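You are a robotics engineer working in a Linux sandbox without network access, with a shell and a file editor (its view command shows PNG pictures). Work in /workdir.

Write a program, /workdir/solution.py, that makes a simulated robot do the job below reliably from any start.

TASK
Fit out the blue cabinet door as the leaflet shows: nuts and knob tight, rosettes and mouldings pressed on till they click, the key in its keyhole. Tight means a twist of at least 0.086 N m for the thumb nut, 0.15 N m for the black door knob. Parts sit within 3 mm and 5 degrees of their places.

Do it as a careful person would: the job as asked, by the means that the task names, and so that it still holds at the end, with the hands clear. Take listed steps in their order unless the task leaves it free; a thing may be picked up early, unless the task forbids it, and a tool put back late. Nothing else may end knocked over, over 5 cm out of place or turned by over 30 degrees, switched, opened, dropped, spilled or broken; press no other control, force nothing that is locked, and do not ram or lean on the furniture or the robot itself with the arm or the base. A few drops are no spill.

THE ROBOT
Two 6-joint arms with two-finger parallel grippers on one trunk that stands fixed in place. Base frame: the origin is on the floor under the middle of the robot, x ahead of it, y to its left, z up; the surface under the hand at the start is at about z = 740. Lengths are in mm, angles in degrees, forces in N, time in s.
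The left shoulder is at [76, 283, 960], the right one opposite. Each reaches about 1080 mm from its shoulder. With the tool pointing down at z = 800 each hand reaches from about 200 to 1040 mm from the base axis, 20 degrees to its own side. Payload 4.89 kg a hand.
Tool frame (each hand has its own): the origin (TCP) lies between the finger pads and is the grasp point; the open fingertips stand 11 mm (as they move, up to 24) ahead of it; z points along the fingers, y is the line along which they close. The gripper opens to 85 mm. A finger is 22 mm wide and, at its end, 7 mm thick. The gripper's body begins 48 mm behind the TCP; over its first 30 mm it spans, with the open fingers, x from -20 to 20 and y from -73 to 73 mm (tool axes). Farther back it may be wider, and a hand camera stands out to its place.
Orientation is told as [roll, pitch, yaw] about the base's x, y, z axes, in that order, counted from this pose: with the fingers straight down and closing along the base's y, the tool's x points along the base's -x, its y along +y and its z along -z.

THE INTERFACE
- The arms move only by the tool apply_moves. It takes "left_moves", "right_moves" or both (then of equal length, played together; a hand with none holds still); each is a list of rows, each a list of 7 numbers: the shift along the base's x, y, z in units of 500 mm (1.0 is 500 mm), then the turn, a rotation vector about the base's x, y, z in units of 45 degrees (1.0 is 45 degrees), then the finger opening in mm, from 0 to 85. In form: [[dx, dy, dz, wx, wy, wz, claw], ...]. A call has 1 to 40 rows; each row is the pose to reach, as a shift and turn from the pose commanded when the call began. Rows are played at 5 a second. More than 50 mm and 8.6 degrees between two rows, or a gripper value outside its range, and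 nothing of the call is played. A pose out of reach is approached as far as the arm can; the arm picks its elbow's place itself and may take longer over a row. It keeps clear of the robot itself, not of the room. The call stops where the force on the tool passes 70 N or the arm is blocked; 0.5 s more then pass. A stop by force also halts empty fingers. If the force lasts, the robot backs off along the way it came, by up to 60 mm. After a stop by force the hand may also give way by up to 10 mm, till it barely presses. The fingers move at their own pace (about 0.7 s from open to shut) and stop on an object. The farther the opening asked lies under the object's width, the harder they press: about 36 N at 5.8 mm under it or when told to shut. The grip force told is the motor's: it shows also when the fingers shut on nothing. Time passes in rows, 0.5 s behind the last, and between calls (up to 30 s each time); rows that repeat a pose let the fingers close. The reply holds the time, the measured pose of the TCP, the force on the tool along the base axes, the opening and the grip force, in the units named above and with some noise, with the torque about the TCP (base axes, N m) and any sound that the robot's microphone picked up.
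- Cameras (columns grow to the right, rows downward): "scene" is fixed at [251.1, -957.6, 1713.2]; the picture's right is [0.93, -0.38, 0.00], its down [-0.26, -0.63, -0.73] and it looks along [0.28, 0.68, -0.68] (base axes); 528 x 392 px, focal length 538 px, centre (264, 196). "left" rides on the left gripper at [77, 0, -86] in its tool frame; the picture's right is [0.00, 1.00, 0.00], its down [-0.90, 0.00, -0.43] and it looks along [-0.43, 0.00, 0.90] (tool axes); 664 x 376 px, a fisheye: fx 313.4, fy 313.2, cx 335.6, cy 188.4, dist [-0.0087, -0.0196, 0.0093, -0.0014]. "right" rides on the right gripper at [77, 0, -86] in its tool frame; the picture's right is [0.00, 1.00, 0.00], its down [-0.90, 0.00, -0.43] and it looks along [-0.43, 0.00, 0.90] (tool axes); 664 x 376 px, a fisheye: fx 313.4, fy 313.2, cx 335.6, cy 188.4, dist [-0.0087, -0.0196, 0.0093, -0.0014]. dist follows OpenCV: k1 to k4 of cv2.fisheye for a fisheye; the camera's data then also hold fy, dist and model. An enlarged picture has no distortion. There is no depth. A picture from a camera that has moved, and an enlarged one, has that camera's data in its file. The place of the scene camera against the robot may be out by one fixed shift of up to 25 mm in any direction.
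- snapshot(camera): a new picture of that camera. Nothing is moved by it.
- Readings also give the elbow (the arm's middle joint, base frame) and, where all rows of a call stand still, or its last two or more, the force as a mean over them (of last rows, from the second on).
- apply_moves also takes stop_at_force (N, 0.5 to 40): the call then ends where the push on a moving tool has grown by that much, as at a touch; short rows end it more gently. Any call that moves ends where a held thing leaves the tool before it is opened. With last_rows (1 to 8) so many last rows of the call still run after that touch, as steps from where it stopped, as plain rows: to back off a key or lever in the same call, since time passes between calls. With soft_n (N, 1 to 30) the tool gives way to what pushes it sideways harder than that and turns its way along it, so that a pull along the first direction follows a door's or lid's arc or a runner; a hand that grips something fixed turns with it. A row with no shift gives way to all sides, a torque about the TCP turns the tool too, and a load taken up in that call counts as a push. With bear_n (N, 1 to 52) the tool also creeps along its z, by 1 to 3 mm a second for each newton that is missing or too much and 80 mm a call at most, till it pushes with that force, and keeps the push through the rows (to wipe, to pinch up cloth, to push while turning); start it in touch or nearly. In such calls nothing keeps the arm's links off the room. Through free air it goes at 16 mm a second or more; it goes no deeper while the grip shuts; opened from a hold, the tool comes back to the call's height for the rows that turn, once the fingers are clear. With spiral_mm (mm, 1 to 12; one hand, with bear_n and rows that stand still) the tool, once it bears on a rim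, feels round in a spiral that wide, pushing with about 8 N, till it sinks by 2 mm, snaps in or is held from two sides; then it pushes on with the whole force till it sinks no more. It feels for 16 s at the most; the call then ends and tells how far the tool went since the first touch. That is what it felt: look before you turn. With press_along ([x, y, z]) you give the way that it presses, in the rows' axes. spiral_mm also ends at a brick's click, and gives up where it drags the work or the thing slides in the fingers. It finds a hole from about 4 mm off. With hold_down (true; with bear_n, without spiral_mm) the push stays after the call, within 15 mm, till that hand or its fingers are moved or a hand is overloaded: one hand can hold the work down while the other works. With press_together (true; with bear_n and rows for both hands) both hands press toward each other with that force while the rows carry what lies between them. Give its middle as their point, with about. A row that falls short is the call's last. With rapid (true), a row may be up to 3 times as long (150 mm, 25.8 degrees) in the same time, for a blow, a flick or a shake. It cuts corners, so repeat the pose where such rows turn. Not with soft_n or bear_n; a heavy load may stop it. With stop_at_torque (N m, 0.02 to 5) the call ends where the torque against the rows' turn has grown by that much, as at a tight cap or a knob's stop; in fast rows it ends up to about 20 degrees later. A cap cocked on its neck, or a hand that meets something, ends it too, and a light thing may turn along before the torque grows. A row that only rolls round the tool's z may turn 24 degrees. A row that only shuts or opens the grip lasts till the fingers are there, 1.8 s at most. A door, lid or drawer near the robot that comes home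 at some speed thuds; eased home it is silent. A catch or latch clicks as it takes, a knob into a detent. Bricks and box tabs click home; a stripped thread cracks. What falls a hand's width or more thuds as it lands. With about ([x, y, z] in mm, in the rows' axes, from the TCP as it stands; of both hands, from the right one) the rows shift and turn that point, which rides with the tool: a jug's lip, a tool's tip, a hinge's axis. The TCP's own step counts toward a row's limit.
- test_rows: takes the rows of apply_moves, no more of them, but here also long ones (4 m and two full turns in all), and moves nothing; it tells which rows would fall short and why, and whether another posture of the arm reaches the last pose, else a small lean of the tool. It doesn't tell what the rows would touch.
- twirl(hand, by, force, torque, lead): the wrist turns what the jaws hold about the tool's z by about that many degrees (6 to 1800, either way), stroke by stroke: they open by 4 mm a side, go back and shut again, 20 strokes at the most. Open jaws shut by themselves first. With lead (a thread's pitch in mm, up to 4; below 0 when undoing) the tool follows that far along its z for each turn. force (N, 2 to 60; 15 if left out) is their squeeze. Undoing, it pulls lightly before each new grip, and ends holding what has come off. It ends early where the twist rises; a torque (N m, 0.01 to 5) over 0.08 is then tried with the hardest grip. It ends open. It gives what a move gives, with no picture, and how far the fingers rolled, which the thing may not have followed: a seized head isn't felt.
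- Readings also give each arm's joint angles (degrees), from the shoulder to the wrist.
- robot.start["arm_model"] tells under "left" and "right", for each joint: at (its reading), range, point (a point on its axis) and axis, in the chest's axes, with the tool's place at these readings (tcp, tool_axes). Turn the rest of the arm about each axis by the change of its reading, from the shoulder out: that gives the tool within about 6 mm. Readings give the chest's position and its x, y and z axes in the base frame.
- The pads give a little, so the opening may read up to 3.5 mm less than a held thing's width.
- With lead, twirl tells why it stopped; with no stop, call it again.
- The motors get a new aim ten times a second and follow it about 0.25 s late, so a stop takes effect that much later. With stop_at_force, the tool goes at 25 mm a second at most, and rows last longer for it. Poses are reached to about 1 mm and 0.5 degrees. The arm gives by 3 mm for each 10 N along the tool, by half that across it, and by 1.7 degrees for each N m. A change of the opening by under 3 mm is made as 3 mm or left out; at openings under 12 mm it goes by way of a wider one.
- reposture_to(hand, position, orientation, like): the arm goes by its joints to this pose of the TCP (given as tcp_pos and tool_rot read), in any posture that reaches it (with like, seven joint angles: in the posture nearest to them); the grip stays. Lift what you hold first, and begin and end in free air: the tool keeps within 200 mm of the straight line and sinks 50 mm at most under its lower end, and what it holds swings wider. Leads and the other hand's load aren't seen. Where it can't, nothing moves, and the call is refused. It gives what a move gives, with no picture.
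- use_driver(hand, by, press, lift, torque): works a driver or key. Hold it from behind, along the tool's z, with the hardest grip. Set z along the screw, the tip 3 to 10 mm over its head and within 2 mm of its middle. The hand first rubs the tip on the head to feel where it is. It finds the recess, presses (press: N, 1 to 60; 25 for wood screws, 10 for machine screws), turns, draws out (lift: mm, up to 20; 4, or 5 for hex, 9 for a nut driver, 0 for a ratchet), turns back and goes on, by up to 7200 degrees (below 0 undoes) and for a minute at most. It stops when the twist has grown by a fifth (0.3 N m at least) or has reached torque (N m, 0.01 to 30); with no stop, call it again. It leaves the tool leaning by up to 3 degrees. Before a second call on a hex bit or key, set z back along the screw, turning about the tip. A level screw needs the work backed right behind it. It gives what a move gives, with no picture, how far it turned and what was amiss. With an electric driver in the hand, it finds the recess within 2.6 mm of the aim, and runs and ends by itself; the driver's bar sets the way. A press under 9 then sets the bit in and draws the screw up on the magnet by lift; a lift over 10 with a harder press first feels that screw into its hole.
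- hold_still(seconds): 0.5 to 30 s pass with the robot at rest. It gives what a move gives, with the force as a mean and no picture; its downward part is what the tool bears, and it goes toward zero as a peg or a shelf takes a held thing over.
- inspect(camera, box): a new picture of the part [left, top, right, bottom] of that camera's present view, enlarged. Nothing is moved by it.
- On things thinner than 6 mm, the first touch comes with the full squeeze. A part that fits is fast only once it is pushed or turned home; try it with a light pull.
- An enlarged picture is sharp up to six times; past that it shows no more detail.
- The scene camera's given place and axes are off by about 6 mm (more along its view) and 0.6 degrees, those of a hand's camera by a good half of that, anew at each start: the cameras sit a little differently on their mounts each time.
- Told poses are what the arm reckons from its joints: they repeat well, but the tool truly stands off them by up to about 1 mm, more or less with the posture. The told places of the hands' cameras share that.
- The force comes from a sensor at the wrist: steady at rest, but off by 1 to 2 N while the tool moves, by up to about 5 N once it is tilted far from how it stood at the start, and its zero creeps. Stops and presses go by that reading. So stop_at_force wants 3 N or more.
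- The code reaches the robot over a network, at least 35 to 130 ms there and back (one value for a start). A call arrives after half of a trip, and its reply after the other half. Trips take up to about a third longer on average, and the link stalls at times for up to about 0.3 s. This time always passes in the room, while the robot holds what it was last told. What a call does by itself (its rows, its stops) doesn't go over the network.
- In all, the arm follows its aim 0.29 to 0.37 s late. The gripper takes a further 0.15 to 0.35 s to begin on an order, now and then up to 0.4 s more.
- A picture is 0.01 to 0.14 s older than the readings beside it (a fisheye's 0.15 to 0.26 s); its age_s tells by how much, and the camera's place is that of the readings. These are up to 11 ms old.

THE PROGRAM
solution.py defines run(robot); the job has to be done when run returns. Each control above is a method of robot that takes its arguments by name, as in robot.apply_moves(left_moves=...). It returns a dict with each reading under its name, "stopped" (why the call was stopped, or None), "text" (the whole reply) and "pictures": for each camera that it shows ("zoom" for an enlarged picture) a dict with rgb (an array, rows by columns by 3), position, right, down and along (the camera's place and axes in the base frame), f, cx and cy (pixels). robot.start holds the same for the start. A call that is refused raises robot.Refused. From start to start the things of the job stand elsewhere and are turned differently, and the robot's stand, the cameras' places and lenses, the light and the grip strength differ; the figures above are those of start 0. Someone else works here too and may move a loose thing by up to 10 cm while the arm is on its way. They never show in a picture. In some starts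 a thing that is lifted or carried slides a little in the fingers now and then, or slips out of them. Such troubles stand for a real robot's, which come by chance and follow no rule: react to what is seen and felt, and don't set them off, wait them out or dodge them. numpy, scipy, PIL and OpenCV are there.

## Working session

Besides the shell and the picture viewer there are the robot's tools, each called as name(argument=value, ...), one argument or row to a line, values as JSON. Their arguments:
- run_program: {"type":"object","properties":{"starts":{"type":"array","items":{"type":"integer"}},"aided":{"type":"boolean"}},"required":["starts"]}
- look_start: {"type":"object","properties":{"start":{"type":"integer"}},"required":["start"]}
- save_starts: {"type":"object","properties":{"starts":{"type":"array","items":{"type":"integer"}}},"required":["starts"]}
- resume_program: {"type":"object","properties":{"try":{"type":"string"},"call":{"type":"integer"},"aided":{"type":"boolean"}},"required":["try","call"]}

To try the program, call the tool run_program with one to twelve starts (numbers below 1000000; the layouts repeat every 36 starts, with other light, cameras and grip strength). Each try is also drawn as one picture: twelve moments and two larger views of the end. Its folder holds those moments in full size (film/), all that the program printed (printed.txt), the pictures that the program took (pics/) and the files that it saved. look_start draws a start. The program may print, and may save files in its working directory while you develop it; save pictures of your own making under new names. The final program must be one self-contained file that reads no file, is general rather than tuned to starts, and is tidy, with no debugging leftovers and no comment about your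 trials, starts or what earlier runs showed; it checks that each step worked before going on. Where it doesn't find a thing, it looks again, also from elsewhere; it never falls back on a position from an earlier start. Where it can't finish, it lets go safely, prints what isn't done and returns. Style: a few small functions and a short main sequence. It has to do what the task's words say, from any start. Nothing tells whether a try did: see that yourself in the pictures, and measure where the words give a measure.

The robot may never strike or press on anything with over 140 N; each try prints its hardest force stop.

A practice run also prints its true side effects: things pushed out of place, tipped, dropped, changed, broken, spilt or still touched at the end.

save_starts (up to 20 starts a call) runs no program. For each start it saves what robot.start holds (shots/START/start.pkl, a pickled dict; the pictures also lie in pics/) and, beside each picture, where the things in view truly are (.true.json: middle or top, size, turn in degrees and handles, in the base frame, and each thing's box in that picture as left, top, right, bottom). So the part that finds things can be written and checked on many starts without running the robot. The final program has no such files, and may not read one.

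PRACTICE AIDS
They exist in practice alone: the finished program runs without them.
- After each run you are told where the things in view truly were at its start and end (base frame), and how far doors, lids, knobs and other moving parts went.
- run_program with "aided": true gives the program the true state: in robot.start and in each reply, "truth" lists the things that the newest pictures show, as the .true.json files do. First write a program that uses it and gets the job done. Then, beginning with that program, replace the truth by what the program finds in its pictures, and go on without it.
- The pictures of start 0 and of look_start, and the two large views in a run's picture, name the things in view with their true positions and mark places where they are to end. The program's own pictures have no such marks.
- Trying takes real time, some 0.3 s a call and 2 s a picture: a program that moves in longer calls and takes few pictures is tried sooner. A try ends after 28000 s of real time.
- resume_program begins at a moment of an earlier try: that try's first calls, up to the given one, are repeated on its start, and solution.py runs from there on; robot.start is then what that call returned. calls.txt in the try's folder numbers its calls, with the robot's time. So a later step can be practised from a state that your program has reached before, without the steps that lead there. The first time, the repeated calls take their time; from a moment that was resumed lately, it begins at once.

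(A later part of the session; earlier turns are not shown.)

```bash
cd /workdir; cat src/e_upright* src/f_anyhow*
```

```text
# ---------------------------------------------------------------- finding parts that stand upright on the table

def probes(mark, margin=3.0):
    """Pairs of points just inside and just outside an outline, as many on each side."""
    if mark.corner:
        turn = np.linspace(0, 2 * np.pi, 24, endpoint=False)
        normals = np.c_[np.cos(turn), np.sin(turn)]
        points = normals * mark.corner
    else:
        normals = np.repeat([(1, 0), (0, 1), (-1, 0), (0, -1)], 8, 0)
        half = np.array([mark.half_x, mark.half_y])
        points = normals * half + np.abs(normals[:, ::-1]) * (half - 4) * np.tile(np.linspace(-1, 1, 8), 4)[:, None]
    return [np.c_[points + side * margin * normals + [mark.x, mark.y], np.zeros(len(points))] for side in (-1, 1)]


def candidates(view, kind, hues, door, area=WORK_AREA, scale=2.0):
    """Where on the table an outline of this kind has its material inside and a step to something else all round."""
    mark, material = kind.mark, kind.material
    layers = [view.pixels(grid(door, area, TABLE - DOOR_TOP + z, scale)) for z in {mark.bottom, mark.top}]
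    seen = np.all([view.sees(layer) for layer in layers], 0)
    matching = cv2.inRange(hues, material.least, material.most)
    fits = np.all([view.sample(matching, layer) > 127 for layer in layers], 0)
    if not (seen & fits).any():
        return
    level = np.min([view.sample(view.logs @ np.float32(material.step), layer) for layer in layers], 0)
    size, pad = int(2 * mark.half_y / scale) + 5, int(125 / scale)
    smooth = cv2.blur(np.where(seen, level, np.median(level[seen])), (size // 2, size // 2))
    cells = np.argwhere(seen & (cv2.morphologyEx(smooth, cv2.MORPH_TOPHAT, np.ones((size, size))) > 0.4)
                        & (cv2.blur(np.float32(fits), (size // 2, size // 2)) > 0.3))
    inside, outside = (np.pad(np.where(seen, layer, np.nan), pad, constant_values=np.nan)
                       for layer in (level - 9 * ~fits, level))
    stride, turns, scores = [inside.shape[1], 1], np.arange(0, 180 if kind.period else 1, 200 / mark.half_x), []
    for yaw in turns:
        inner, outer = (((cells + pad) @ stride)[:, None] + np.int64(np.rint(apply(frame(yaw=yaw), points)[:, :2] / scale))
                        @ stride for points in probes(mark))
        step = inside.ravel()[inner] - outside.ravel()[outer]
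        scores.append(np.nansum(np.clip(2.5 * step - 1.25, -1, 1) + 0.02 * np.clip(step, 0, 4), 1) / step.shape[1])
    score, turn = np.max(scores, 0), turns[np.argmax(scores, 0)]
    for _ in range(8):
        if not len(score) or score.max() < 0.35:
            return
        best = score.argmax()
        x, y = cells[best] * scale + [area.x - area.half_x, area.y - area.half_y]
        yield Part(kind, door @ frame(x, y, TABLE - DOOR_TOP, turn[best]), score[best])
        score[length(cells - cells[best]) * scale < (7 if kind is KNOB else 1.5 * mark.half_y + 5)] = 0


def measure(view, kind, place, reach=4.0):
    """Slides and turns a part from this frame onto the picture's edges. Its quality tells how well they fit."""
    fine = max(0.8, 2 * length(place[:3, 3] - view.eye) / view.focal)

    def placing(values, view):
        return place @ frame(values[0], values[1], 0, values[2] if kind.period else 0), view.camera

    values, share = fit_edges([view], kind.outline, placing, np.zeros(3), np.geomspace(max(reach, fine), fine, 4),
                              kind.material.edge)
    return Part(kind, placing(values, view)[0], share)


def certainty(view, part):
    """Under 1 for a knob without the glint that tells it from a shadow, or a moulding whose length is in doubt."""
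    if part.kind is KNOB:
        points = apply(part.place, np.vstack([rim(disc(radius, 0, 0), 25) for radius in (4, 8, 12)]))
        brightness = view.sample(view.logs, view.pixels(points)[None]).mean(2)
        return 1 if brightness.max() - np.median(brightness) > 0.5 else 0.7
    if part.kind not in (SHORT, LONG):
        return 1
    along = np.arange(-84, 85, 4)
    middle, *sides = view.pixels(apply(part.place, [[(x, y, 10) for x in along] for y in (0, 14, -14)]))[:, None]
    level = view.logs @ np.float32(CREAM.step)
    strip = (view.sample(level, middle) - np.min([view.sample(level, side) for side in sides], 0) > 0.8)[0]
    seen, beyond = view.sees(middle)[0], np.abs(np.abs(along) - 58) < 4
    if part.kind is LONG:
        return 1 if (strip & seen).sum() * 4 > 108 else 0.5
    return 0.5 if (strip & seen & beyond).sum() > 1 else 1 if seen[beyond].all() else 0.8


def refutes(view, part):
    """Whether the picture shows, along a good share of the part's outline, that it isn't there."""
    mark = part.kind.mark
    inner, outer = probes(mark)
    pixels = view.pixels(apply(part.place, [inner - mark.bottom * DOWN, inner - mark.top * DOWN, outer, outer - mark.top * DOWN]))
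    inside, outside = view.sample(view.logs @ np.float32(part.kind.material.step), pixels).reshape(2, 2, -1).min(1)
    return (view.sees(pixels).all(0) & (inside - outside < 0.25)).mean() > 0.3


def table_hues(view, door):
    pixels = view.pixels(grid(door, WORK_AREA, TABLE - DOOR_TOP, 6))
    return view.sample(view.hues, pixels)[view.sees(pixels)]


def detect(view, door):
    """What may be parts that stand upright on the table."""
    table = table_hues(view, door)
    if not len(table):
        return []
    hues = view.hues - np.median(table, 0)
    found = []
    for rough in [part for kind in UPRIGHT_KINDS for part in candidates(view, kind, hues, door)]:
        ways = [measure(view, rough.kind, rough.place @ frame(yaw=yaw))
                for yaw in ((0, 180) if rough.kind is HINGE else (0,))]
        part = max(ways, key=lambda way: way.quality)
        part.quality = (part.quality + rough.quality) / 2 * certainty(view, part)
        found.append(part)
    return found


def best_apart(parts):
    """The best of the parts that don't overlap; a large one goes before the small ones that its pieces resemble."""
    kept = []
    for part in sorted(parts, key=lambda part: -part.quality - 0.15 * np.log(part.kind.mark.half_x * part.kind.mark.half_y)):
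        if not any(part.overlaps(other) for other in kept):
            kept.append(part)
    return kept


# ---------------------------------------------------------------- finding a part that may lie any way up

class Scan:
    """A picture, made ready for scoring many frames of one kind of part near a point."""

    def __init__(self, view, kind, point, obstacles):
        self.view, self.shape, self.nearness = view, kind.shape, {}
        self.zoom = view.focal / length(point - view.eye)
        shades = cv2.GaussianBlur(np.sqrt(view.rgb + np.float32(15)), (0, 0), 1.4)
        dx, dy = (125 * cv2.Sobel(shades, cv2.CV_32F, *order) for order in ((1, 0), (0, 1)))
        edges = cv2.Canny(np.int16(dx), np.int16(dy), 90, 180, L2gradient=True) > 0
        turn = np.degrees(np.arctan2((2 * dx * dy).sum(2), (dx * dx - dy * dy).sum(2))) / 2 + 90
        gaps = (np.uint8(~edges | (np.abs(wrap(turn - way, 180)) > 16)) for way in range(0, 180, 15))
        self.distances = [cv2.convertScaleAbs(cv2.distanceTransform(gap, cv2.DIST_L2, 3), alpha=5) for gap in gaps]
        hues = np.float32(view.hues - view.table_hue)
        self.foreign = np.int8(30) * (cv2.inRange(hues, kind.material.least, kind.material.most).ravel() == 0)
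        self.light = view.logs.mean(2).ravel()
        self.cover = view.cover(obstacles).ravel()

    def near(self, spread):
        """For edges that run in each of 12 directions: by how many percent each pixel is nearer to one than its
        neighbours are."""
        if spread not in self.nearness:
            bell = 100 * np.exp(-(np.arange(256, dtype=np.float32) / 5 / max(spread * self.zoom, 1.3)) ** 2, dtype=np.float32)
            layers, size = (bell[distances] for distances in self.distances), int(self.zoom * (8 + 4 * spread))
            self.nearness = {spread: np.ravel([np.int8(np.rint(layer - cv2.blur(layer, (size, size)))) for layer in layers])}
        return self.nearness[spread]

    def project(self, places, points):
        """Column, row and height of the points at each of the frames."""
        lens = np.c_[self.view.focal * np.eye(3, 2), np.r_[self.view.centre, 1]] @ inverse(self.view.camera)[:3]
        rows = np.float32(np.concatenate([lens @ places, places[:, 2:3]], 1))
        x, y, depth, height = np.swapaxes(rows[..., :3] @ np.swapaxes(points, -1, -2) + rows[..., 3:], 0, 1)
        return x / depth, y / depth, height

    def cells(self, x, y):
        rows, columns = self.view.free.shape
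        return np.int32(np.clip(y + 0.5, 0, rows - 1)) * columns + np.int32(np.clip(x + 0.5, 0, columns - 1))

    def socket(self, places, x):
        """1 where a hole in the underside shows dark, -1 where it doesn't, 0 where it can't be seen."""
        ring = np.float32([(x + r * a, r * b, 0) for r in (1.4, 4.6) for a, b in ((1, 0), (0, 1), (-1, 0), (0, -1))])
        *pixels, height = self.project(places, ring)
        cells = self.cells(*pixels)
        dark = np.sort(self.light[cells[:, 4:]], 1)[:, 1] - self.light[cells[:, :4]].mean(1)
        facing = (unit(places[:, :3, 3] - self.view.eye) * places[:, :3, 2]).sum(1) > 0.3
        return np.clip(10 * dark - 1.5, -1, 1) * facing * (self.cover[cells] < height + 3).all(1)

    def score(self, places, spread, every):
        """How well the part's edges, at each frame, lie within the spread of the picture's, with its colour inside."""
        sights = np.einsum('nij,ni->nj', places[:, :3, :3], self.view.eye - places[:, :3, 3]) - self.shape.middle
        outlines = self.shape.outlines[NEAREST_SIGHT[tuple(np.int32(20.5 + 20 * unit(sights)).T)], ::every]
        x, y, height = self.project(places, outlines.reshape(len(places), -1, 3))
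        dx, dy, x, y = x[:, 1::2] - x[:, ::2], y[:, 1::2] - y[:, ::2], x[:, ::2], y[:, ::2]
        cells, way = self.cells(x, y), np.int32(np.arctan2(dy, dx) * np.float32(12 / np.pi) + 24.5) % 12
        inward = np.float32(1.5 * self.zoom) / (np.hypot(dx, dy) + 1e-6)
        merit = self.near(spread)[way * len(self.cover) + cells] - self.foreign[self.cells(x + dy * inward, y - dx * inward)]
        score = np.where(self.cover[cells] < height[:, ::2] + 3, merit, 10).mean(1) / 100
        if spread <= 1 and self.shape.sockets:
            score += 0.08 * np.mean([self.socket(places, x) for x in self.shape.sockets], 0)
        sunk = np.clip(TABLE - 0.5 - height.min(1), 0, 9)
        return score - 0.1 * sunk + 0.02 * places[:, 2, 2]  # a tie goes to the right way up


def scores(scans, places, spread, every=1):
    return np.concatenate([np.mean([scan.score(batch, spread, every) for scan in scans], 0)
                           for batch in np.array_split(places, len(places) // 2000 + 1)])


def about_middle(shape, changes):
    return frame(*shape.middle) @ frames(changes) @ frame(*-shape.middle)


def climb(scans, places, spread, rounds):
    """Nudges each frame at random toward a better score. Returns the frames and their scores, the best first."""
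    shape, every, each = scans[0].shape, 2 if spread > 1 else 1, np.arange(len(places))
    levers = np.array([np.delete(shape.size, axis).max() / 2 for axis in range(3)])
    for _ in range(rounds):
        size = (len(places), 11, 6)
        nudges = RANDOM.normal(0, spread, size) * RANDOM.choice([0.15, 0.4, 1], size[:2])[..., None] \
            * (RANDOM.random(size) < 0.5) * np.r_[1 + shape.size / 80, 57 / levers]
        nudges[:, 0] = 0
        trials = places[:, None] @ about_middle(shape, nudges)
        merits = scores(scans, trials.reshape(-1, 4, 4), spread, every).reshape(size[:2])
        places, best = trials[each, merits.argmax(1)], merits.max(1)
    return places[np.argsort(-best)], -np.sort(-best)


def scatter(shape, point, radius, door, count=20000):
    """Frames at random in which a part might lie within the radius of a point: on the table, the door or other parts."""
    postures = np.vstack([shape.rests[::10], np.repeat(np.r_[np.eye(3), -np.eye(3)], [15, 15, 15, 15, 15, 90], 0)])
    downs = unit(RANDOM.choice(postures, count) + RANDOM.normal(0, 0.2, (count, 3)) * (RANDOM.random((count, 1)) < 0.4))
    turns = np.c_[np.arctan2(-downs[:, 1], -downs[:, 2]), np.arcsin(downs[:, 0]), RANDOM.uniform(-np.pi, np.pi, count)]
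    upturned = np.float32(shape.stood(frames(np.c_[0 * turns, np.degrees(turns)]) @ frame(*-shape.middle), 0))
    for _ in range(5 + int(radius ** 2 / 200)):
        spots = point + RANDOM.uniform(-radius, radius, (count, 3))
        on_door = (np.abs(apply(inverse(door), spots))[:, :2] < (130, 165)).all(1) & (RANDOM.random(count) < 0.7)
        spots[:, 2] = np.where(on_door, DOOR_TOP, TABLE) + RANDOM.uniform(0, 25, count) * (RANDOM.random(count) < 0.3)
        places = upturned.copy()
        places[:, :3, 3] += spots
        yield places


def likely_places(scans, batches, obstacles, count):
    """Rough frames for the part, grown from the best of many, that lie apart and inside no known thing."""
    shape = scans[0].shape

    def sift(places, apart, most):
        middles, kept = apply(places, [shape.middle])[:, 0], []
        for index in np.flatnonzero(clearance(middles, obstacles) > 1):
            if len(kept) < most and (length(middles[kept] - middles[index]) < 12).sum() < apart:
                kept.append(index)
        return places[kept]

    places = np.vstack([batch[np.argsort(-scores(scans, batch, 4, 5))[:len(batch) // 20]] for batch in batches])
    places = places[np.argsort(-scores(scans, places, 4))]
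    for spread, rounds, most in ((4, 10, 400), (2, 16, 160), (1, 16, 60)):
        places = sift(places, most // count + 1, most)
        if len(places):
            places, _ = climb(scans, places, spread, rounds)
    return sift(places, 1, count) if count > 1 else sift(places, 6, 6)


def best_place(scans, places):
    """The frame that fits best, grown from these and from the same turned over or slid along, and its score."""
    shape = scans[0].shape
    turns = [(0, 0, 0, roll, pitch, yaw) for roll in (0, 90, 180, 270) for pitch, yaw in ((0, 0), (0, 180), (90, 0), (-90, 0))]
    slides = np.arange(-0.5, 0.5, 4 / shape.radius)[:, None] * shape.radius * np.eye(6)[shape.size.argmax()]
    places, _ = climb(scans, np.vstack([places, *(places[:2, None] @ about_middle(shape, [*turns, *slides]))]), 2, 8)
    places, _ = climb(scans, places, 1, 15)
    places, merits = climb(scans, places[:12], 0.5, 25)
    return places[0], merits[0]


def steadied(shape, place):
    """A measured frame, put right where the part evidently rests on the table or the door."""
    rest = shape.settled(place[None])[0]
    if rest[2, :3] @ place[2, :3] > np.cos(np.radians(6)):
        for level in (TABLE, DOOR_TOP):
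            if -3 < shape.bottom(place) - level < 2.4:
                rest[:2, 3] += (apply(place, [shape.middle]) - apply(rest, [shape.middle]))[0, :2]
                return shape.stood(rest if rest[2, 2] > 0.9999 else place, level)
    return place


def bit_first(scans, place):
    """The frame of a key whose bit is hidden in a slot, turned so that the bit is where the slot shows dark."""
    ways, slot = np.array([place, place @ frame(yaw=180)]), np.float32(box((6, 7.5, 9), (-0.5, 0.5), (15,)))
    return ways[sum(scan.light[scan.cells(*scan.project(ways, slot)[:2])].mean(1) for scan in scans).argmin()]


def closings(part):
    """The yaws at which level fingers meet the part squarely."""
    is_round = not part.kind.period or part.kind is PANEL
    axes = part.place[:3, (2, 0) if is_round else np.argsort(-part.kind.shape.size)].T
    x, y, _ = next(axis for axis in axes if abs(axis[2]) < 0.97)
    return np.degrees(np.arctan2(y, x)) + np.arange(0, 360, 30 if is_round and abs(axes[0, 2]) >= 0.97 else 90)


def contact(x, y, z):
    """For a surface in the frame of the fingertips: its middle and width between the pads, and how deep in them it
    is held. None if they don't meet it well inside their edges and opposite each other."""
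    margin = np.minimum(11 - np.abs(x), z)
    x, y, z, margin = (values[margin > 0] for values in (x, y, z, margin))
    if len(x) < 40:
        return None
    sides = [y < y.min() + 0.25, y > y.max() - 0.25]
    depth = min(margin[side].mean() for side in sides)
    askew = np.hypot(*[values[sides[0]].mean() - values[sides[1]].mean() for values in (x, z)])
    if depth > 1 and askew < 4 + 0.15 * np.ptp(y) and 3 < np.ptp(y) < 78:
        return (y.min() + y.max()) / 2, np.ptp(y), min(depth, 5) - 0.2 * askew
    return None


def pinches(part):
    """Grips with level fingers, at any lean, that get a sound hold on the part as it lies."""
    grips, skin = [], part.kind.shape.skin
    skin = apply(part.place, skin[skin[:, 2] > 34] if part.kind is KEY else skin)  # a key is taken by its bow
    for yaw, lean in itertools.product(closings(part), (-40, -28, -15, 0, 15, 28, 40, 50, 60)):
        base, tilt = frame(*part.middle[:2], part.bottom, yaw), frame(pitch=lean)
        level = apply(inverse(base), skin)
        x, y, z = np.float32(apply(inverse(tilt), level).T)
        alongs = np.linspace(level[:, 0].min(), level[:, 0].max(), 11 + 4 * int(np.ptp(level[:, 0]) / 45))
        for along, height in itertools.product(alongs, np.arange(1, level[:, 2].max() - 2.5, 3.5)):
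            tip = apply(inverse(tilt), [(along, 0, height)])[0] - [11 * np.sign(lean), 0, 0]
            if held := contact(x - tip[0], y, z - tip[2]):
                hand = base @ tilt @ frame(tip[0], held[0], tip[2] + fingertip(held[1]))
                grip = Grip(inverse(part.place) @ hand, held[1], 8 * (5 - held[2]) + 0.2 * np.hypot(along, held[0]))
                balls = gripper(grip.opening)
                way = apply(hand, balls[:, :3]) + np.array([0, 5, 12, 25])[:, None, None] * -DOWN
                if (clearance(way, [(part.place, part.kind.solid)]) > balls[:, 3] + 0.5).all():
                    grips.append(grip)
    return [grips[index] for index in RANDOM.permutation(len(grips))[:1500]]
```

```bash
cd /workdir; cat src/g_bench*
```

```text
# ---------------------------------------------------------------- what is where, and how to get there

CARRY = TABLE + 88  # a carried part's lowest point clears everything on the table and the door at this height
LOOKOUTS = [(-190, -60), (10, -60), (220, -60), (220, -320), (10, -320), (-190, -320),
            (-190, 170), (10, 170), (220, 170), (220, 410), (10, 410), (-190, 410)]
SPOTS = sorted(itertools.product(range(-300, 101, 25), range(-350, 351, 25)),
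               key=lambda spot: np.hypot(spot[0] + 190, 0.6 * spot[1]))  # where parts may be put down
RELEASES = frames([(0, 0, 0, roll, pitch, 0) for roll in (0, 45, -45) for pitch in np.arange(-80, 81, 2.5 + roll ** 2 / 160)])

# goal: the part's frame where it is to be let go.
Plan = namedtuple('Plan', 'ease part arm grip goal')


def hover(hands, bottoms):
    """The poses above some hand frames at which what reaches down to the bottoms is at the carrying height."""
    poses = poses_of(hands)
    poses[..., 2] += CARRY - bottoms
    return poses


def solids(parts):
    return [(part.place, part.kind.solid) for part in parts]


def easiest(plans):
    return max((plan for plan in plans if plan and np.isfinite(plan.ease)), key=lambda plan: plan.ease, default=None)


def releases(take):
    """Ways to let a held part go over the origin, as (cost, frame, frame at rest). It should end the right way up
    or nearer to that, and fall little."""
    shape, balls = take.part.kind.shape, gripper(take.grip.opening)
    places = shape.stood(RELEASES @ inverse(take.grip.hand), 0)
    rests = shape.settled(places, 12)
    lift = np.maximum(0.6 - (apply(places @ take.grip.hand, balls[:, :3])[..., 2] - balls[:, 3]).min(1), 0)
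    middles, ends = (apply(each, [shape.middle])[:, 0] for each in (places, rests))
    turn, tilt = (np.degrees(np.arccos(np.clip(cosine, -1, 1)))
                  for cosine in ((places[:, 2, :3] * rests[:, 2, :3]).sum(1), rests[:, 2, 2]))
    costs = middles[:, 2] - ends[:, 2] + 3 * lift + 0.2 * turn + np.where(tilt > 1, 90 + tilt / 3, 0) \
        + 10 * (RELEASES[:, 2, 1] != 0)
    for index in np.argsort(costs)[:3]:
        home = frame(*-ends[index, :2])
        yield costs[index], frame(z=lift[index]) @ home @ places[index], home @ rests[index]


class Bench:
    def __init__(self, robot):
        self.arms = [Arm(robot, 'right'), Arm(robot, 'left')]
        self.door = rough_door([View(picture) for picture in robot.start['pictures'].values()])
        self.leaflet, self.fixtures = None, []
        self.stock = Counter(HOLDER if seat.kind is KEY else seat.kind for seat in SEATS)  # what should lie about
        self.seen, self.fitted, self.duds, self.last_seen = [], [], [], {}
        self.held = None  # the plan for the part that is in a hand
        self.setbacks = 0  # in the present step; the more there were, the more the plans vary

    def lookouts(self):
        return apply(self.door, [(x, y, 0) for x, y in LOOKOUTS])

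    def loose(self, kind=None):
        """The parts that still lie about: of each kind the likeliest of those seen."""
        likeliest = sorted(self.seen, key=lambda part: (part.sure, part.quality), reverse=True)
        return [part for each in ([kind] if kind else self.stock)
                for part in [part for part in likeliest if part.kind is each][:self.stock[each]]]

    def furniture(self):
        if self.leaflet is None:
            return [(self.door, ROOM + DOOR + [block(200, 420, -330, 330, -32, 100), block(250, 420, -330, 330, -32, 240)])]
        return [(self.door, ROOM + DOOR)] + [(self.leaflet @ place, prisms) for place, prisms in LEAFLET] + self.fixtures

    def known(self):
        """What is sure to be there, and may hide a part."""
        return [(self.door, DOOR[:6] + ROOM[3:])] + self.furniture()[1:] \
            + solids(self.fitted + [part for part in self.loose() if part.sure])

    def obstacles(self, arm, without=(), more=()):
        resting = [(frames(other.rest), [disc(100, -30, 330)]) for other in self.arms if other is not arm]
        parts = [part for part in [*self.loose(), *self.fitted, *more] if part not in without]
        return self.furniture() + [(np.eye(4), [TRUNK])] + resting + solids(parts)

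    def is_dud(self, part):
        return any(dud.kind is part.kind and length(dud.middle - part.middle) < 12 for dud in self.duds)

    def note(self, view):
        """Brings the list of the parts that stand on the table up to date with a picture."""
        examined, others = ([part for part in self.seen if part.examined is flag] for flag in (True, False))
        for place, prisms in [(self.door, [prism]) for prism in DOOR[:6] + ROOM[3:]] + self.furniture()[1:] \
                + solids(self.fitted + examined):
            view.hide(apply(place, cloud(prisms, 10)))
        fresh = [part for part in detect(view, self.door) if self.room(part, part.place[None], [])[0] > -4]
        fresh = best_apart([part for part in fresh if not self.is_dud(part)])
        for part in others:
            twin = next((other for other in fresh if part.matches(other)), None)
            if twin:
                fresh.remove(twin)
                part.place = twin.place if twin.quality > part.quality else part.place
                part.quality = max(part.quality, twin.quality)
            elif part.upright and length(part.at - view.eye) < min(1.5 * (view.eye[2] - TABLE), 360) and refutes(view, part):
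                part.quality, self.last_seen[part.kind] = 0, part.middle
        self.seen = examined + best_apart([part for part in others + fresh if part.quality > 0.42])

    def route(self, arm, target, opening, load):
        """Poses by way of which the arm gets to the target without touching anything."""
        start, target, obstacles = arm.pose, arm.unwound(target), self.obstacles(arm)
        allowed = np.minimum(arm.gaps([start, target], opening, obstacles, load).min(0) - 2, 3)
        hubs = apply(self.door, [(x, y, z) for x in (-220, -100, 20) for y in (-250, 0, 250) for z in (150, 270)])
        ways = [[]] + [[np.r_[hub, start[3:]], np.r_[hub, target[3:]]] for hub in hubs]
        ways += [[np.r_[start[:3], 0, 0, start[5]], *way, np.r_[target[:3], 0, 0, target[5]]] for way in ways]
        ways += [[raised(start, up), *[raised(pose, up * (pose[2] < CARRY + 90)) for pose in way], raised(target, up)]
                 for way in ways for up in (50, 130)]
        ways = [arm.unwound([start, *way, target]) for way in ways]
        for way in sorted(ways, key=lambda way: length(np.diff(way[:, :3], axis=0)).sum() + 10 * len(way)):
            if all((arm.gaps(line(a, b, 25), opening, obstacles, load) > allowed).all() for a, b in zip(way, way[1:])):
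                return way[1:]
        raise Trouble(f'the {arm.side} arm has no free way')

    def go(self, arm, target, claw=None, load=None):
        """Takes one arm to a pose in free air, after the other has gone to rest."""
        for other in self.arms:
            if other is not arm and not other.resting:
                for pose in self.route(other, other.rest, round(other.width), None):
                    other.reach(pose)
        for pose in self.route(arm, target, max(round(arm.width), claw or 0), load):
            arm.reach(pose, claw)

    def arms_for(self, point):
        """Both arms, first the one on the point's side."""
        return self.arms if apply(inverse(self.door), [point])[0, 1] < 40 else self.arms[::-1]

    def look_at(self, point, height=310, yaw=0):
        """A picture of a point of the table, from above it or as near to that as either hand gets."""
        offsets = np.array([(x, y, 0) for x in range(-300, 101, 20) for y in range(-160, 161, 40)], float)
        ideal = frames(np.r_[point[:2], TABLE + height, 0, 0, yaw]) @ frame(-20)
        poses = poses_of(ideal) + np.c_[offsets, 0 * offsets][np.argsort(length(offsets), kind='stable')]
        for batch, arm in itertools.product(np.array_split(poses, 9), self.arms_for(point)):
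            free = arm.gaps(batch, 85, self.obstacles(arm)).min(1) > 3
            if free.any():
                self.go(arm, batch[free.argmax()], 85)
                return arm.picture()
        raise Trouble('no place to look from')

    def look_round(self, point, radius):
        """Pictures of a ball round a point by one hand, from four directions that are free and far apart."""
        yaw, slant, far = np.array(list(itertools.product(range(0, 360, 20), (10, 24, 38, 48), (190, 240, 300)))).T
        yaw = yaw + RANDOM.uniform(0, 20)
        sights = frames(np.c_[np.zeros((len(yaw), 4)), -slant, yaw])[:, :3, 2]
        eyes = np.c_[point + sights * (far + radius)[:, None], np.zeros((len(yaw), 2)), yaw]
        poses = poses_of(frames(eyes) @ frame(*-Arm.CAMERA[:3, 3]))
        clear = clearance(point + sights[:, None] * np.arange(15, 200, 8)[:, None], self.known()).min(1)
        options = [(arm, arm.gaps(poses, 85, self.obstacles(arm)).min(1) > 3) for arm in self.arms_for(point)]
        arm, free = options[int(options[1][1].sum() > 1.3 * options[0][1].sum())]
        if not free.any():
            return []
        merit = np.where(free, 3 * np.clip(clear, -5, 7) - far / 12 - 3 * np.maximum(slant - 38, 0), -np.inf)
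        apart, picks = slant / 5, []
        while len(picks) < 4:
            picks.append((merit + apart).argmax())
            apart = np.degrees(np.arccos(np.clip(sights @ sights[picks].T, -1, 1))).min(1)
        views = []
        for pose in sorted(arm.unwound(poses[picks]), key=lambda pose: pose[5]):
            self.go(arm, pose, 85)
            views.append(arm.picture(point, radius))
        return views

    def ease(self, arm, hands, bottoms, opening, obstacles):
        """How well the hand comes straight down to each frame, for a part that reaches down so far: -inf if it can't."""
        low, high = poses_of(hands), hover(hands, bottoms)
        score, ok = np.full(len(hands), -np.inf), arm.links(hands)[2] > 0
        if ok.any():
            gaps = np.min([arm.gaps(low[ok] + share * (high - low)[ok], opening, obstacles) for share in (0, 0.3, 1)], 0)
            tight = (np.maximum(8 - gaps[:, 1:], 0) ** 2).sum(1) + 0.3 * np.maximum(40 - gaps[:, -1], 0)
            turned = 0.1 * np.abs(low[ok, 5]) + np.abs(low[ok, 4]) + low[ok, 4] ** 2 / 200
            score[ok] = np.where(gaps.min(1) > 0.4, -tight - turned, -np.inf)
        return score - RANDOM.uniform(0, 15 * self.setbacks, len(hands))

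    def takes(self, part, grips, without=(), more=()):
        """The plans, as yet without a goal, by which either hand can take a part: the easiest first."""
        plans, skin = [], apply(part.place, part.kind.shape.skin[::10])
        if above := solids([*self.fitted, *more]):
            gaps = clearance(skin - np.arange(0, 50, 4)[:, None, None] * DOWN, above).min(1)
            if gaps.min() < min(gaps[0], 2) - 1:  # it lies under something
                return []
        for arm, opening in itertools.product(self.arms, {grip.opening for grip in grips}):
            alike = [grip for grip in grips if grip.opening == opening]
            scores = self.ease(arm, part.place @ np.array([grip.hand for grip in alike]), part.bottom, opening,
                               self.obstacles(arm, [part, *without], more))
            plans += [Plan(score - grip.flaw, part, arm, grip, None) for score, grip in zip(scores, alike)]
        return sorted((plan for plan in plans if np.isfinite(plan.ease)), key=lambda plan: -plan.ease)

    def direct(self, part, seat):
        """The easiest plan that takes a part straight to its seat, or None."""
        kind, plans = part.kind, []
        takes = self.takes(part, kind.grips((0,) if kind in THREADS or kind in PUSHES else (0, -15, -28, 15, 28)))
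        if kind is KEY:
            takes = takes if part.place[2, 2] > 0.95 else self.takes(part, pinches(part))
        for arm in self.arms:
            own = [take for take in takes if take.arm is arm][:(400 if kind is KEY else 24) if kind.period else 1]
            goals = [arm.door @ seat.place @ frame(yaw=yaw) for yaw in range(0, 360, kind.period or 15)]
            ways = [take._replace(goal=goal) for take in own for goal in goals]
            if ways:
                scores = self.ease(arm, np.array([way.goal @ way.grip.hand for way in ways]), goals[0][2, 3],
                                   max(take.grip.opening for take in own), self.obstacles(arm, [part]))
                plans += [way._replace(ease=way.ease + score) for way, score in zip(ways, scores)]
        return easiest(plans)

    def awkward(self):
        """The loose parts that have fallen over, and those that the fittings before them will cover or hem in."""
        kinds = [seat.kind for seat in SEATS]
        for part in (part for part in self.loose() if part.kind not in (KEY, HOLDER)):
            earlier = [Part(seat.kind, self.door @ seat.place) for seat in SEATS[:kinds.index(part.kind)]]
            gone = [other for other in self.loose() if other.kind in kinds[:len(earlier)]]
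            x, y, _ = np.abs(apply(inverse(self.door), [part.at])[0])
            if not part.upright or (PANEL in kinds[:len(earlier)] if x < 51 and y < 89 else
                                    x < 220 and y < 220 and not self.takes(part, part.kind.grips(), gone, earlier)):
                yield part

    def room(self, part, places, neighbours):
        """How far the part would be from the furniture and the neighbours in each of these frames on the table."""
        others = solids(other for other in neighbours if other is not part)
        skin = part.kind.shape.skin
        return clearance(apply(places, skin[::len(skin) // 150]),
                         [(self.door, ROOM[1:] + DOOR)] + self.furniture()[1:] + others).min(1)

    def aside(self, takes):
        """A plan, from one of these, that puts the part on a free spot of the table, as upright as can be; or None."""
        firsts = {}
        for take in takes:  # the best two for each arm and turn of the hand
            firsts.setdefault((take.arm, *np.rint(take.grip.hand[:3, :3].ravel() * 20)), []).append(take)
        ways = [(cost - 0.15 * take.ease, take, *places) for alike in firsts.values() for take in alike[:4] + alike[4::12]
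                for cost, *places in releases(take)]
        spots = self.door @ frames([(x, y, TABLE - DOOR_TOP, 0, 0, yaw) for x, y in SPOTS for yaw in range(0, 360, 30)])
        free = None
        for _, take, place, rest in sorted(ways, key=lambda way: way[0])[:60]:
            part, arm = take.part, take.arm
            if free is None:
                free = spots[self.room(part, spots @ rest, self.loose()) > 25]
                free = free[length(free[:, :2, 3] - part.middle[:2]) > 20][:360]
            goals = free[self.room(part, free @ rest, self.loose()) > 25] @ place
            if part.kind is KEY:  # lying crosswise, it can be taken by a hand that leans far
                goals = goals[np.abs(goals[:, 0, 2]) < 0.3]
            scores = self.ease(arm, goals @ take.grip.hand, TABLE, take.grip.opening, self.obstacles(arm, [part]))
            if np.isfinite(scores).any():
                return take._replace(goal=goals[(scores - 0.1 * np.arange(len(scores))).argmax()])
        return None

    def press(self, part, shifts, leans=(0,)):
        """The easiest plan that sets the shut fingers on the part's top and goes with it by these shifts, or None."""
        skin = apply(part.place, part.kind.shape.skin)
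        top = np.r_[part.middle[:2], skin[length((skin - part.middle)[:, :2]) < 9, 2].max()] + shifts[0]
        tips = np.array([frame(*top, yaw, lean) @ frame(-11 * np.sign(lean), 0, fingertip(0))
                         for yaw in range(0, 360, 15) for lean in leans])
        plans = []
        for arm in self.arms:
            scores = np.min([self.ease(arm, frame(*shift - shifts[0]) @ tips, part.bottom, 0, self.obstacles(arm, [part]))
                             for shift in shifts], 0)
            grip = Grip(inverse(part.place) @ tips[scores.argmax()], 0, 0)
            plans.append(Plan(scores.max(), part, arm, grip, frame(*shifts[-1] - shifts[0]) @ part.place))
        return easiest(plans)

    def drag(self, part):
        """A plan that slides a part, under the shut fingers, to where they can get round it, or None."""
        grips = pinches(part)[:150]
        for far, angle in itertools.product((15, 30, 50, 75, 105, 140), np.radians(range(0, 360, 30))):
            along = np.array([np.cos(angle), np.sin(angle), 0])
            way = np.array([frame(*step * along) @ part.place for step in np.linspace(0, far, 8)])
            room = self.room(part, way, self.loose())
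            if room.min() < min(room[0] - 0.5, 4):
                continue
            ends = self.takes(Part(part.kind, way[-1]), grips, [part])
            behind = np.array([-5, far / 2 - 5, far - 5])[:, None] * along  # so that the fingers hook a crest if they slide
            plan = ends and ends[0].ease > -150 and self.press(part, behind, (0, -20, -35, -45, 20, 35, 45))
            if plan:
                return plan
        return None
```

```bash
cd /workdir; cat src/h_job*
```

```text
# ---------------------------------------------------------------- looking

def door_views(bench, arm):
    """Pictures of the door from different places and turns of one hand."""
    heading, views = np.degrees(arm.heading(bench.door[:3, 3])), []
    spots = [(-140, 0, 228, 0), (-30, 110 * arm.sign, 228, 0), (-30, -110 * arm.sign, 228, 0)]
    for x, y, z, yaw in spots + [(0, 0, 158, heading + turn) for turn in (-115, 0, 115)]:
        bench.go(arm, np.r_[bench.door[:3, 3] + (x, y, z), 0, 0, yaw], 85)
        views.append(arm.picture())
    return views


def hide_door(views, door):
    for view, prism in itertools.product(views, DOOR[:6]):
        view.hide(apply(door, cloud([prism], 10)))


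def find_door(bench, arm):
    """Finds the door as this hand has it, the error of its camera, and the table's hue in it."""
    for _ in range(3):
        views = door_views(bench, arm)
        arm.door, arm.camera_error, share = calibrate(views, rough_door(views[:3]))
        bench.door = arm.door
        if share > 0.4:
            hide_door(views, arm.door)
            arm.table_hue = np.median(np.vstack([table_hues(view, arm.door) for view in views]), 0)
            return
    raise Lost('the door was not found')


def survey(bench):
    """Finds the door, the leaflet and the loose parts, which all stand upright at first."""
    for arm in bench.arms:
        arm.reach(arm.rest)
    for arm in bench.arms:
        find_door(bench, arm)
    views = [bench.look_at(spot) for spot in bench.lookouts()]
    hide_door(views, bench.door)
    bench.leaflet = find_leaflet([view for view, (x, _) in zip(views, LOOKOUTS) if x > 200], bench.door)
    while views:
        bench.note(views.pop(0))
    for side in (1, -1):  # the door's window is deep, so the camera has to be right over it
        bench.note(bench.look_at(apply(bench.door, [(0, 47 * side, 0)])[0], 200, 90 * side))
    for part in bench.loose():
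        part.sure = part.quality > 0.6


def scan_round(bench, kind, point, radius, count):
    """Looks round a point. Returns the pictures, and so many rough frames for a part of this kind within the radius."""
    known = bench.known()
    scans = [Scan(view, kind, point, known) for view in bench.look_round(point, radius + kind.shape.radius)]
    return scans, likely_places(scans, scatter(kind.shape, point, radius, bench.door), known, count) if scans else []


def examine(bench, part):
    """Finds out from close by how a part lies. Returns whether it is there."""
    bench.seen = [other for other in bench.seen if other is not part]
    kind, bench.last_seen[part.kind] = part.kind, part.middle
    scans, places = scan_round(bench, kind, part.middle, 15 + kind.shape.radius / 4, 1)
    place, score = best_place(scans, places) if len(places) else (None, 0)
    if score < 0.35:
        bench.duds.append(part)
        return False
    place = bit_first(scans, place) if kind is KEY and place[2, 2] > 0.9 else steadied(kind.shape, place)
    found = Part(kind, place, score, sure=True, examined=True)
    bench.seen = [other for other in bench.seen if other.sure or clearance([other.middle], solids([found]))[0] > 8] + [found]
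    return True


def search(bench, kind):
    """Looks over the bench patch by patch, outward from where a missing part was last, till it shows."""
    near = bench.last_seen.get(kind, bench.door[:3, 3])
    for shift in (0, 90):
        steps = sorted(itertools.product(range(shift - 900, 901, 180), repeat=2), key=lambda step: np.hypot(*step))
        for spot in np.r_[near[:2], TABLE + 25] + np.c_[steps, np.zeros(len(steps))]:
            if distance(WORK_AREA, apply(inverse(bench.door), [spot]))[0] < 60:
                scans, places = scan_round(bench, kind, spot, 100, 4)
                likely = [Part(kind, place) for place in places if scores(scans, place[None], 1)[0] > 0.24]
                if any(examine(bench, part) for part in likely if not bench.is_dud(part)):
                    return
        bench.duds.clear()
    raise Lost(f'a {kind.name} was not found')


def aim(bench, plan, opening):
    """Brings the hand over a part and measures it. Returns whether it still lies as planned."""
    arm, part, before = plan.arm, plan.part, plan.part.place
    above = hover(before @ plan.grip.hand, part.bottom)
    bench.go(arm, above, 85 if arm.gaps(above, 85, bench.obstacles(arm)).min() > 3 else opening)
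    view = arm.picture()
    if part.examined:
        part.sure = scores([Scan(view, part.kind, part.middle, bench.known()[:1])], before[None], 3)[0] > 0.08
    close = measure(view, part.kind, before) if part.upright else Part(part.kind, before)
    bench.note(view)
    if not part.sure or part not in bench.loose():
        return False
    if close.quality > 0.35:
        part.place = close.place
    return length(part.at - before[:3, 3]) < 4 and abs(poses_of(inverse(before) @ part.place)[5]) < 5


# ---------------------------------------------------------------- handling

def descend(arm, pose, opening):
    """Comes down on a pose in stages, which evens out the joints' friction, and stops at anything in the way."""
    arm.stay(opening, rows=1)
    arm.reach(raised(pose, 50))
    arm.reach(raised(pose, 16), stop_at_force=8)
    if arm.move(pose, step=3, stop_at_force=6) and arm.pose[2] > pose[2] + 2.5:
        raise Trouble(f'something is in the way of the {arm.side} hand')


def lower(arm, pose, free):
    """Lowers the hand, through the last free mm gently, till it touches. Returns how far over the pose it is then."""
    arm.reach(raised(pose, free + 12), stop_at_force=8)
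    arm.reach(raised(pose, free + 3), step=3, stop_at_force=8)
    arm.move(raised(pose, -3), step=1.2, stop_at_force=3)
    return arm.pose[2] - pose[2]


def lift(arm):
    arm.move(raised(arm.pose, max(CARRY + 30 - arm.pose[2], 10)), step=25)


def let_go(arm, opening):
    """Opens the fingers, draws them back if they lean, and lifts them."""
    arm.stay(opening)
    if frames(arm.pose)[2, 2] < 0.98:
        arm.move(poses_of(frames(arm.pose) @ frame(z=20)), step=10)
    lift(arm)


def holds(plan):
    return abs(plan.arm.width - plan.grip.width) < 2.5 + 0.1 * plan.grip.width


def check_grip(plan):
    if not holds(plan):
        raise Trouble(f'the {plan.part.kind.name} is not in the fingers as it should be')


def take(bench, plan):
    """Grips and lifts a part. Returns the plan with the grip as it came out."""
    part, arm, grip = plan.part, plan.arm, plan.grip
    bench.seen.remove(part)
    bench.duds.clear()
    bench.last_seen[part.kind] = part.middle
    descend(arm, poses_of(part.place @ grip.hand), grip.opening)
    arm.stay(0)
    check_grip(plan)
    miss = apply(inverse(part.place @ grip.hand), [arm.pose[:3]])[0]
    bench.held = plan = plan._replace(grip=grip._replace(hand=grip.hand @ frame(miss[0], 0, miss[2])))
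    arm.reach(hover(frames(arm.pose), part.bottom), step=25)
    return plan


def carry(bench, plan, height):
    """Brings the held part to a height over its goal."""
    kind, arm, hand = plan.part.kind, plan.arm, plan.grip.hand
    bench.go(arm, hover(plan.goal @ hand, kind.shape.bottom(plan.goal)), load=apply(inverse(hand), cloud(kind.solid, 12)))
    arm.reach(raised(poses_of(plan.goal @ hand), height))
    check_grip(plan)


def release(bench):
    let_go(bench.held.arm, bench.held.grip.opening)
    bench.held = None


def put_down(bench, plan):
    carry(bench, plan, 35)
    lower(plan.arm, poses_of(plan.goal @ plan.grip.hand), 6)
    release(bench)
    bench.seen.append(Part(plan.part.kind, plan.part.kind.shape.settled(plan.goal[None])[0], 1, examined=True))


def drag(bench, plan):
    arm, part, pose = plan.arm, plan.part, poses_of(plan.part.place @ plan.grip.hand)
    bench.seen.remove(part)
    bench.last_seen[part.kind] = Part(part.kind, plan.goal).middle
    arm.stay(0)
    arm.reach(raised(pose, 45))
    lower(arm, pose, 8)
    way = line(arm.aim, arm.aim + np.r_[plan.goal[:3, 3] - part.at, 0, 0, 0], 5)
    arm.play([arm.aim] * 4 + list(way), bear_n=6, press_along=[0, 0, -1])
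    let_go(arm, 0)


def make_reachable(bench, parts):
    """Moves one of these parts, or else a part that hems it in, a step toward where it can go to its seat."""
    neighbours = [other for other in bench.loose() if other not in parts and other.kind is not HOLDER
                  and clearance(apply(other.place, other.kind.shape.skin), solids(parts)).min() < 20]
    for part in parts + neighbours:
        if plan := bench.aside(bench.takes(part, pinches(part))):
            if aim(bench, plan, plan.grip.opening):
                put_down(bench, take(bench, plan))
            return
    for part in parts:
        if plan := bench.drag(part):
            if aim(bench, plan, 0):
                drag(bench, plan)
            return
    parts[0].sure = False
    raise Trouble(f'a {parts[0].kind.name} cannot be reached')


def recover(bench):
    """After some trouble: puts down a part that is still held, and frees the hands."""
    plan = bench.held
    if plan and holds(plan):
        lift(plan.arm)
        put_down(bench, bench.aside([plan]) or plan._replace(goal=plan.part.place))
    elif plan:
        bench.last_seen[plan.part.kind] = plan.arm.pose[:3]
    bench.held = None
    for arm in bench.arms:
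        if arm.pose[2] < CARRY + 20:
            let_go(arm, arm.claw or min(arm.width + 6, 85))


# ---------------------------------------------------------------- fitting

def line_up(bench, plan):
    """The pose that seats the held part, from one picture that shows both it and the door."""
    arm, grip = plan.arm, plan.grip.hand
    view, hand = arm.picture(), frames(arm.pose)
    held = Part(plan.part.kind, hand @ inverse(grip))
    if held.kind is HINGE:
        held = measure(view, HINGE, held.place, 3)
        if held.quality < 0.35:
            raise Trouble('the hinge has moved in the fingers')
        grip = inverse(held.place) @ hand
    for part in [held, *bench.fitted]:
        view.hide(apply(part.place, cloud(part.kind.solid, 12)))
    return poses_of(door_shift(view, arm.door) @ plan.goal @ grip)


def set_on(plan, pose, seat):
    """Lowers the held part over its studs or into its hole, feeling round for them if need be."""
    if lower(plan.arm, pose, seat.entry) > seat.rest + 1.7 and seat.kind is not HINGE:
        plan.arm.stay(rows=5, bear_n=7, press_along=[0, 0, -1], spiral_mm=4)
    check_grip(plan)
    if plan.arm.pose[2] - pose[2] > seat.rest + 3.2:
        raise Trouble(f'the {seat.kind.name} does not go on')


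def screw_down(arm, kind, pose, least):
    """Twirls a part till it is tight, which it can't be before the least turn. Returns whether it came tight.

    The fingers keep their height, clear of the hinge, as it runs down in them.
    """
    turned = 0
    for _ in range(8):
        stop = arm.call('twirl', hand=arm.side, by=1800, force=15, torque=THREADS[kind], lead=0.1) or ''
        turned += float(arm.reply['text'].split('fingers rolled:')[1].split()[0])
        if 'rose to the torque' in stop and turned > least:
            return True
        if stop:  # a twist that comes early is a finger that touches below; else the fingers have slipped off above
            pose = raised(pose, 0.8 if 'twist' in stop else -0.8)
        pose[5] = arm.pose[5]
        arm.stay(kind.width + 8)
        arm.play([raised(pose, 4), raised(pose, 4), raised(pose, 2), pose])
    return False


def press_home(bench, part, force):
    """Presses on the middle of a part with the shut fingers. Returns whether it clicked."""
    plan = bench.press(part, np.zeros((1, 3)))
    if plan is None:
        return False
    arm, clicks, hand = plan.arm, plan.arm.clicks, part.place @ plan.grip.hand
    bench.go(arm, hover(hand, part.bottom), 0)
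    lower(arm, poses_of(hand), 4)
    arm.stay(rows=10, bear_n=force)
    let_go(arm, 0)
    return arm.clicks > clicks


def install(bench, plan, seat):
    """Takes a part to its seat and makes it fast. Returns whether it was felt or heard to go home."""
    kind, arm, clicks = seat.kind, plan.arm, plan.arm.clicks
    plan = take(bench, plan)
    carry(bench, plan, seat.entry + 20)
    pose = line_up(bench, plan)
    set_on(plan, pose, seat)
    home = kind not in THREADS or screw_down(arm, kind, raised(pose, seat.rest), 1800)
    if kind in PUSHES and abs(plan.grip.hand[0, 3]) < 20:
        arm.stay(rows=10, bear_n=PUSHES[kind])
    release(bench)
    if kind in PUSHES:
        home = arm.clicks > clicks or press_home(bench, Part(kind, plan.goal), PUSHES[kind])
    if not home:
        bench.seen.append(Part(kind, plan.goal, 1, examined=True))
    return home


def on_seat(bench, part, seat):
    x, y, z, roll, pitch, yaw = poses_of(inverse(bench.door @ seat.place) @ part.place)
    return np.hypot(x, y) < 2.5 and z < seat.rest + 2.5 and np.hypot(roll, pitch) < 8 \
        and abs(wrap(yaw, seat.kind.period or 1)) < 5


def make_fast(bench, part, seat):
    """Presses or screws home a part that was found resting on its seat."""
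    kind, part.place = part.kind, bench.door @ seat.place
    if kind in PUSHES and not press_home(bench, part, PUSHES[kind] + 15):
        print(f'Not sure: a {kind.name} was pressed on, but no click was heard')
    if kind in THREADS:
        part.place = part.place @ frame(z=seat.rest)
        plan = easiest(bench.takes(part, kind.grips()))
        if plan is None:
            raise Lost(f'a {kind.name} cannot be reached to tighten it')
        hand = plan.arm.door @ seat.place @ frame(z=seat.rest) @ plan.grip.hand
        bench.go(plan.arm, hover(hand, part.bottom), plan.grip.opening)
        descend(plan.arm, poses_of(hand), plan.grip.opening)
        tight = screw_down(plan.arm, kind, poses_of(hand), -1)
        let_go(plan.arm, plan.grip.opening)
        if not tight:
            raise Lost(f'a {kind.name} does not come tight')
    bench.seen.remove(part)


def advance(bench, seat):
    """Does the next thing that a step of the leaflet needs. Returns whether the step is done."""
    parts = bench.loose(seat.kind)
    if doubtful := [part for part in bench.loose() if not part.sure]:
        examine(bench, doubtful[0])
    elif missing := [kind for kind, count in bench.stock.items() if len(bench.loose(kind)) < count]:
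        search(bench, missing[0])
    elif seated := [part for part in parts if on_seat(bench, part, seat)]:
        make_fast(bench, seated[0], seat)
        return True
    elif awkward := next(bench.awkward(), None):
        make_reachable(bench, [awkward])
    elif plan := easiest([bench.direct(part, seat) for part in parts]):
        return aim(bench, plan, plan.grip.opening) and install(bench, plan, seat)
    else:
        make_reachable(bench, parts)
    return False


def turn_to_key(bench):
    """From here on the key is a part of its own, to be examined in its holder."""
    for holder in bench.loose(HOLDER):
        bench.fixtures.append((holder.place, [WOOD_BLOCK]))
        bench.seen = [Part(KEY, holder.place @ KEY_TIP, 1, examined=True)]
    bench.stock = Counter([KEY])


def fit(bench, seat):
    """One step of the leaflet, taken up again after any trouble."""
    bench.setbacks, troubled = 0, False
    while bench.setbacks < 12:
        try:
            if troubled:
                recover(bench)
            troubled = False
            if any(advance(bench, seat) for _ in range(20)):
                bench.stock[seat.kind] -= 1
                bench.fitted.append(Part(seat.kind, bench.door @ seat.place))
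                return
            bench.setbacks += 4
        except Trouble as trouble:
            print(trouble)
            bench.setbacks, troubled = bench.setbacks + 1, True
    raise Lost(f'a {seat.kind.name} could not be fitted')


def withdraw(bench):
    try:
        recover(bench)
        for arm in bench.arms:
            bench.go(arm, arm.rest)
    except Trouble as trouble:
        print(trouble)


def run(robot):
    bench = Bench(robot)
    try:
        survey(bench)
        for seat in SEATS:
            if seat.kind is KEY:
                turn_to_key(bench)
            fit(bench, seat)
    except (Lost, Trouble) as trouble:
        print(f'Stopped: {trouble}. Not fitted:', ', '.join(seat.kind.name for seat in SEATS[len(bench.fitted):]))
    withdraw(bench)
```

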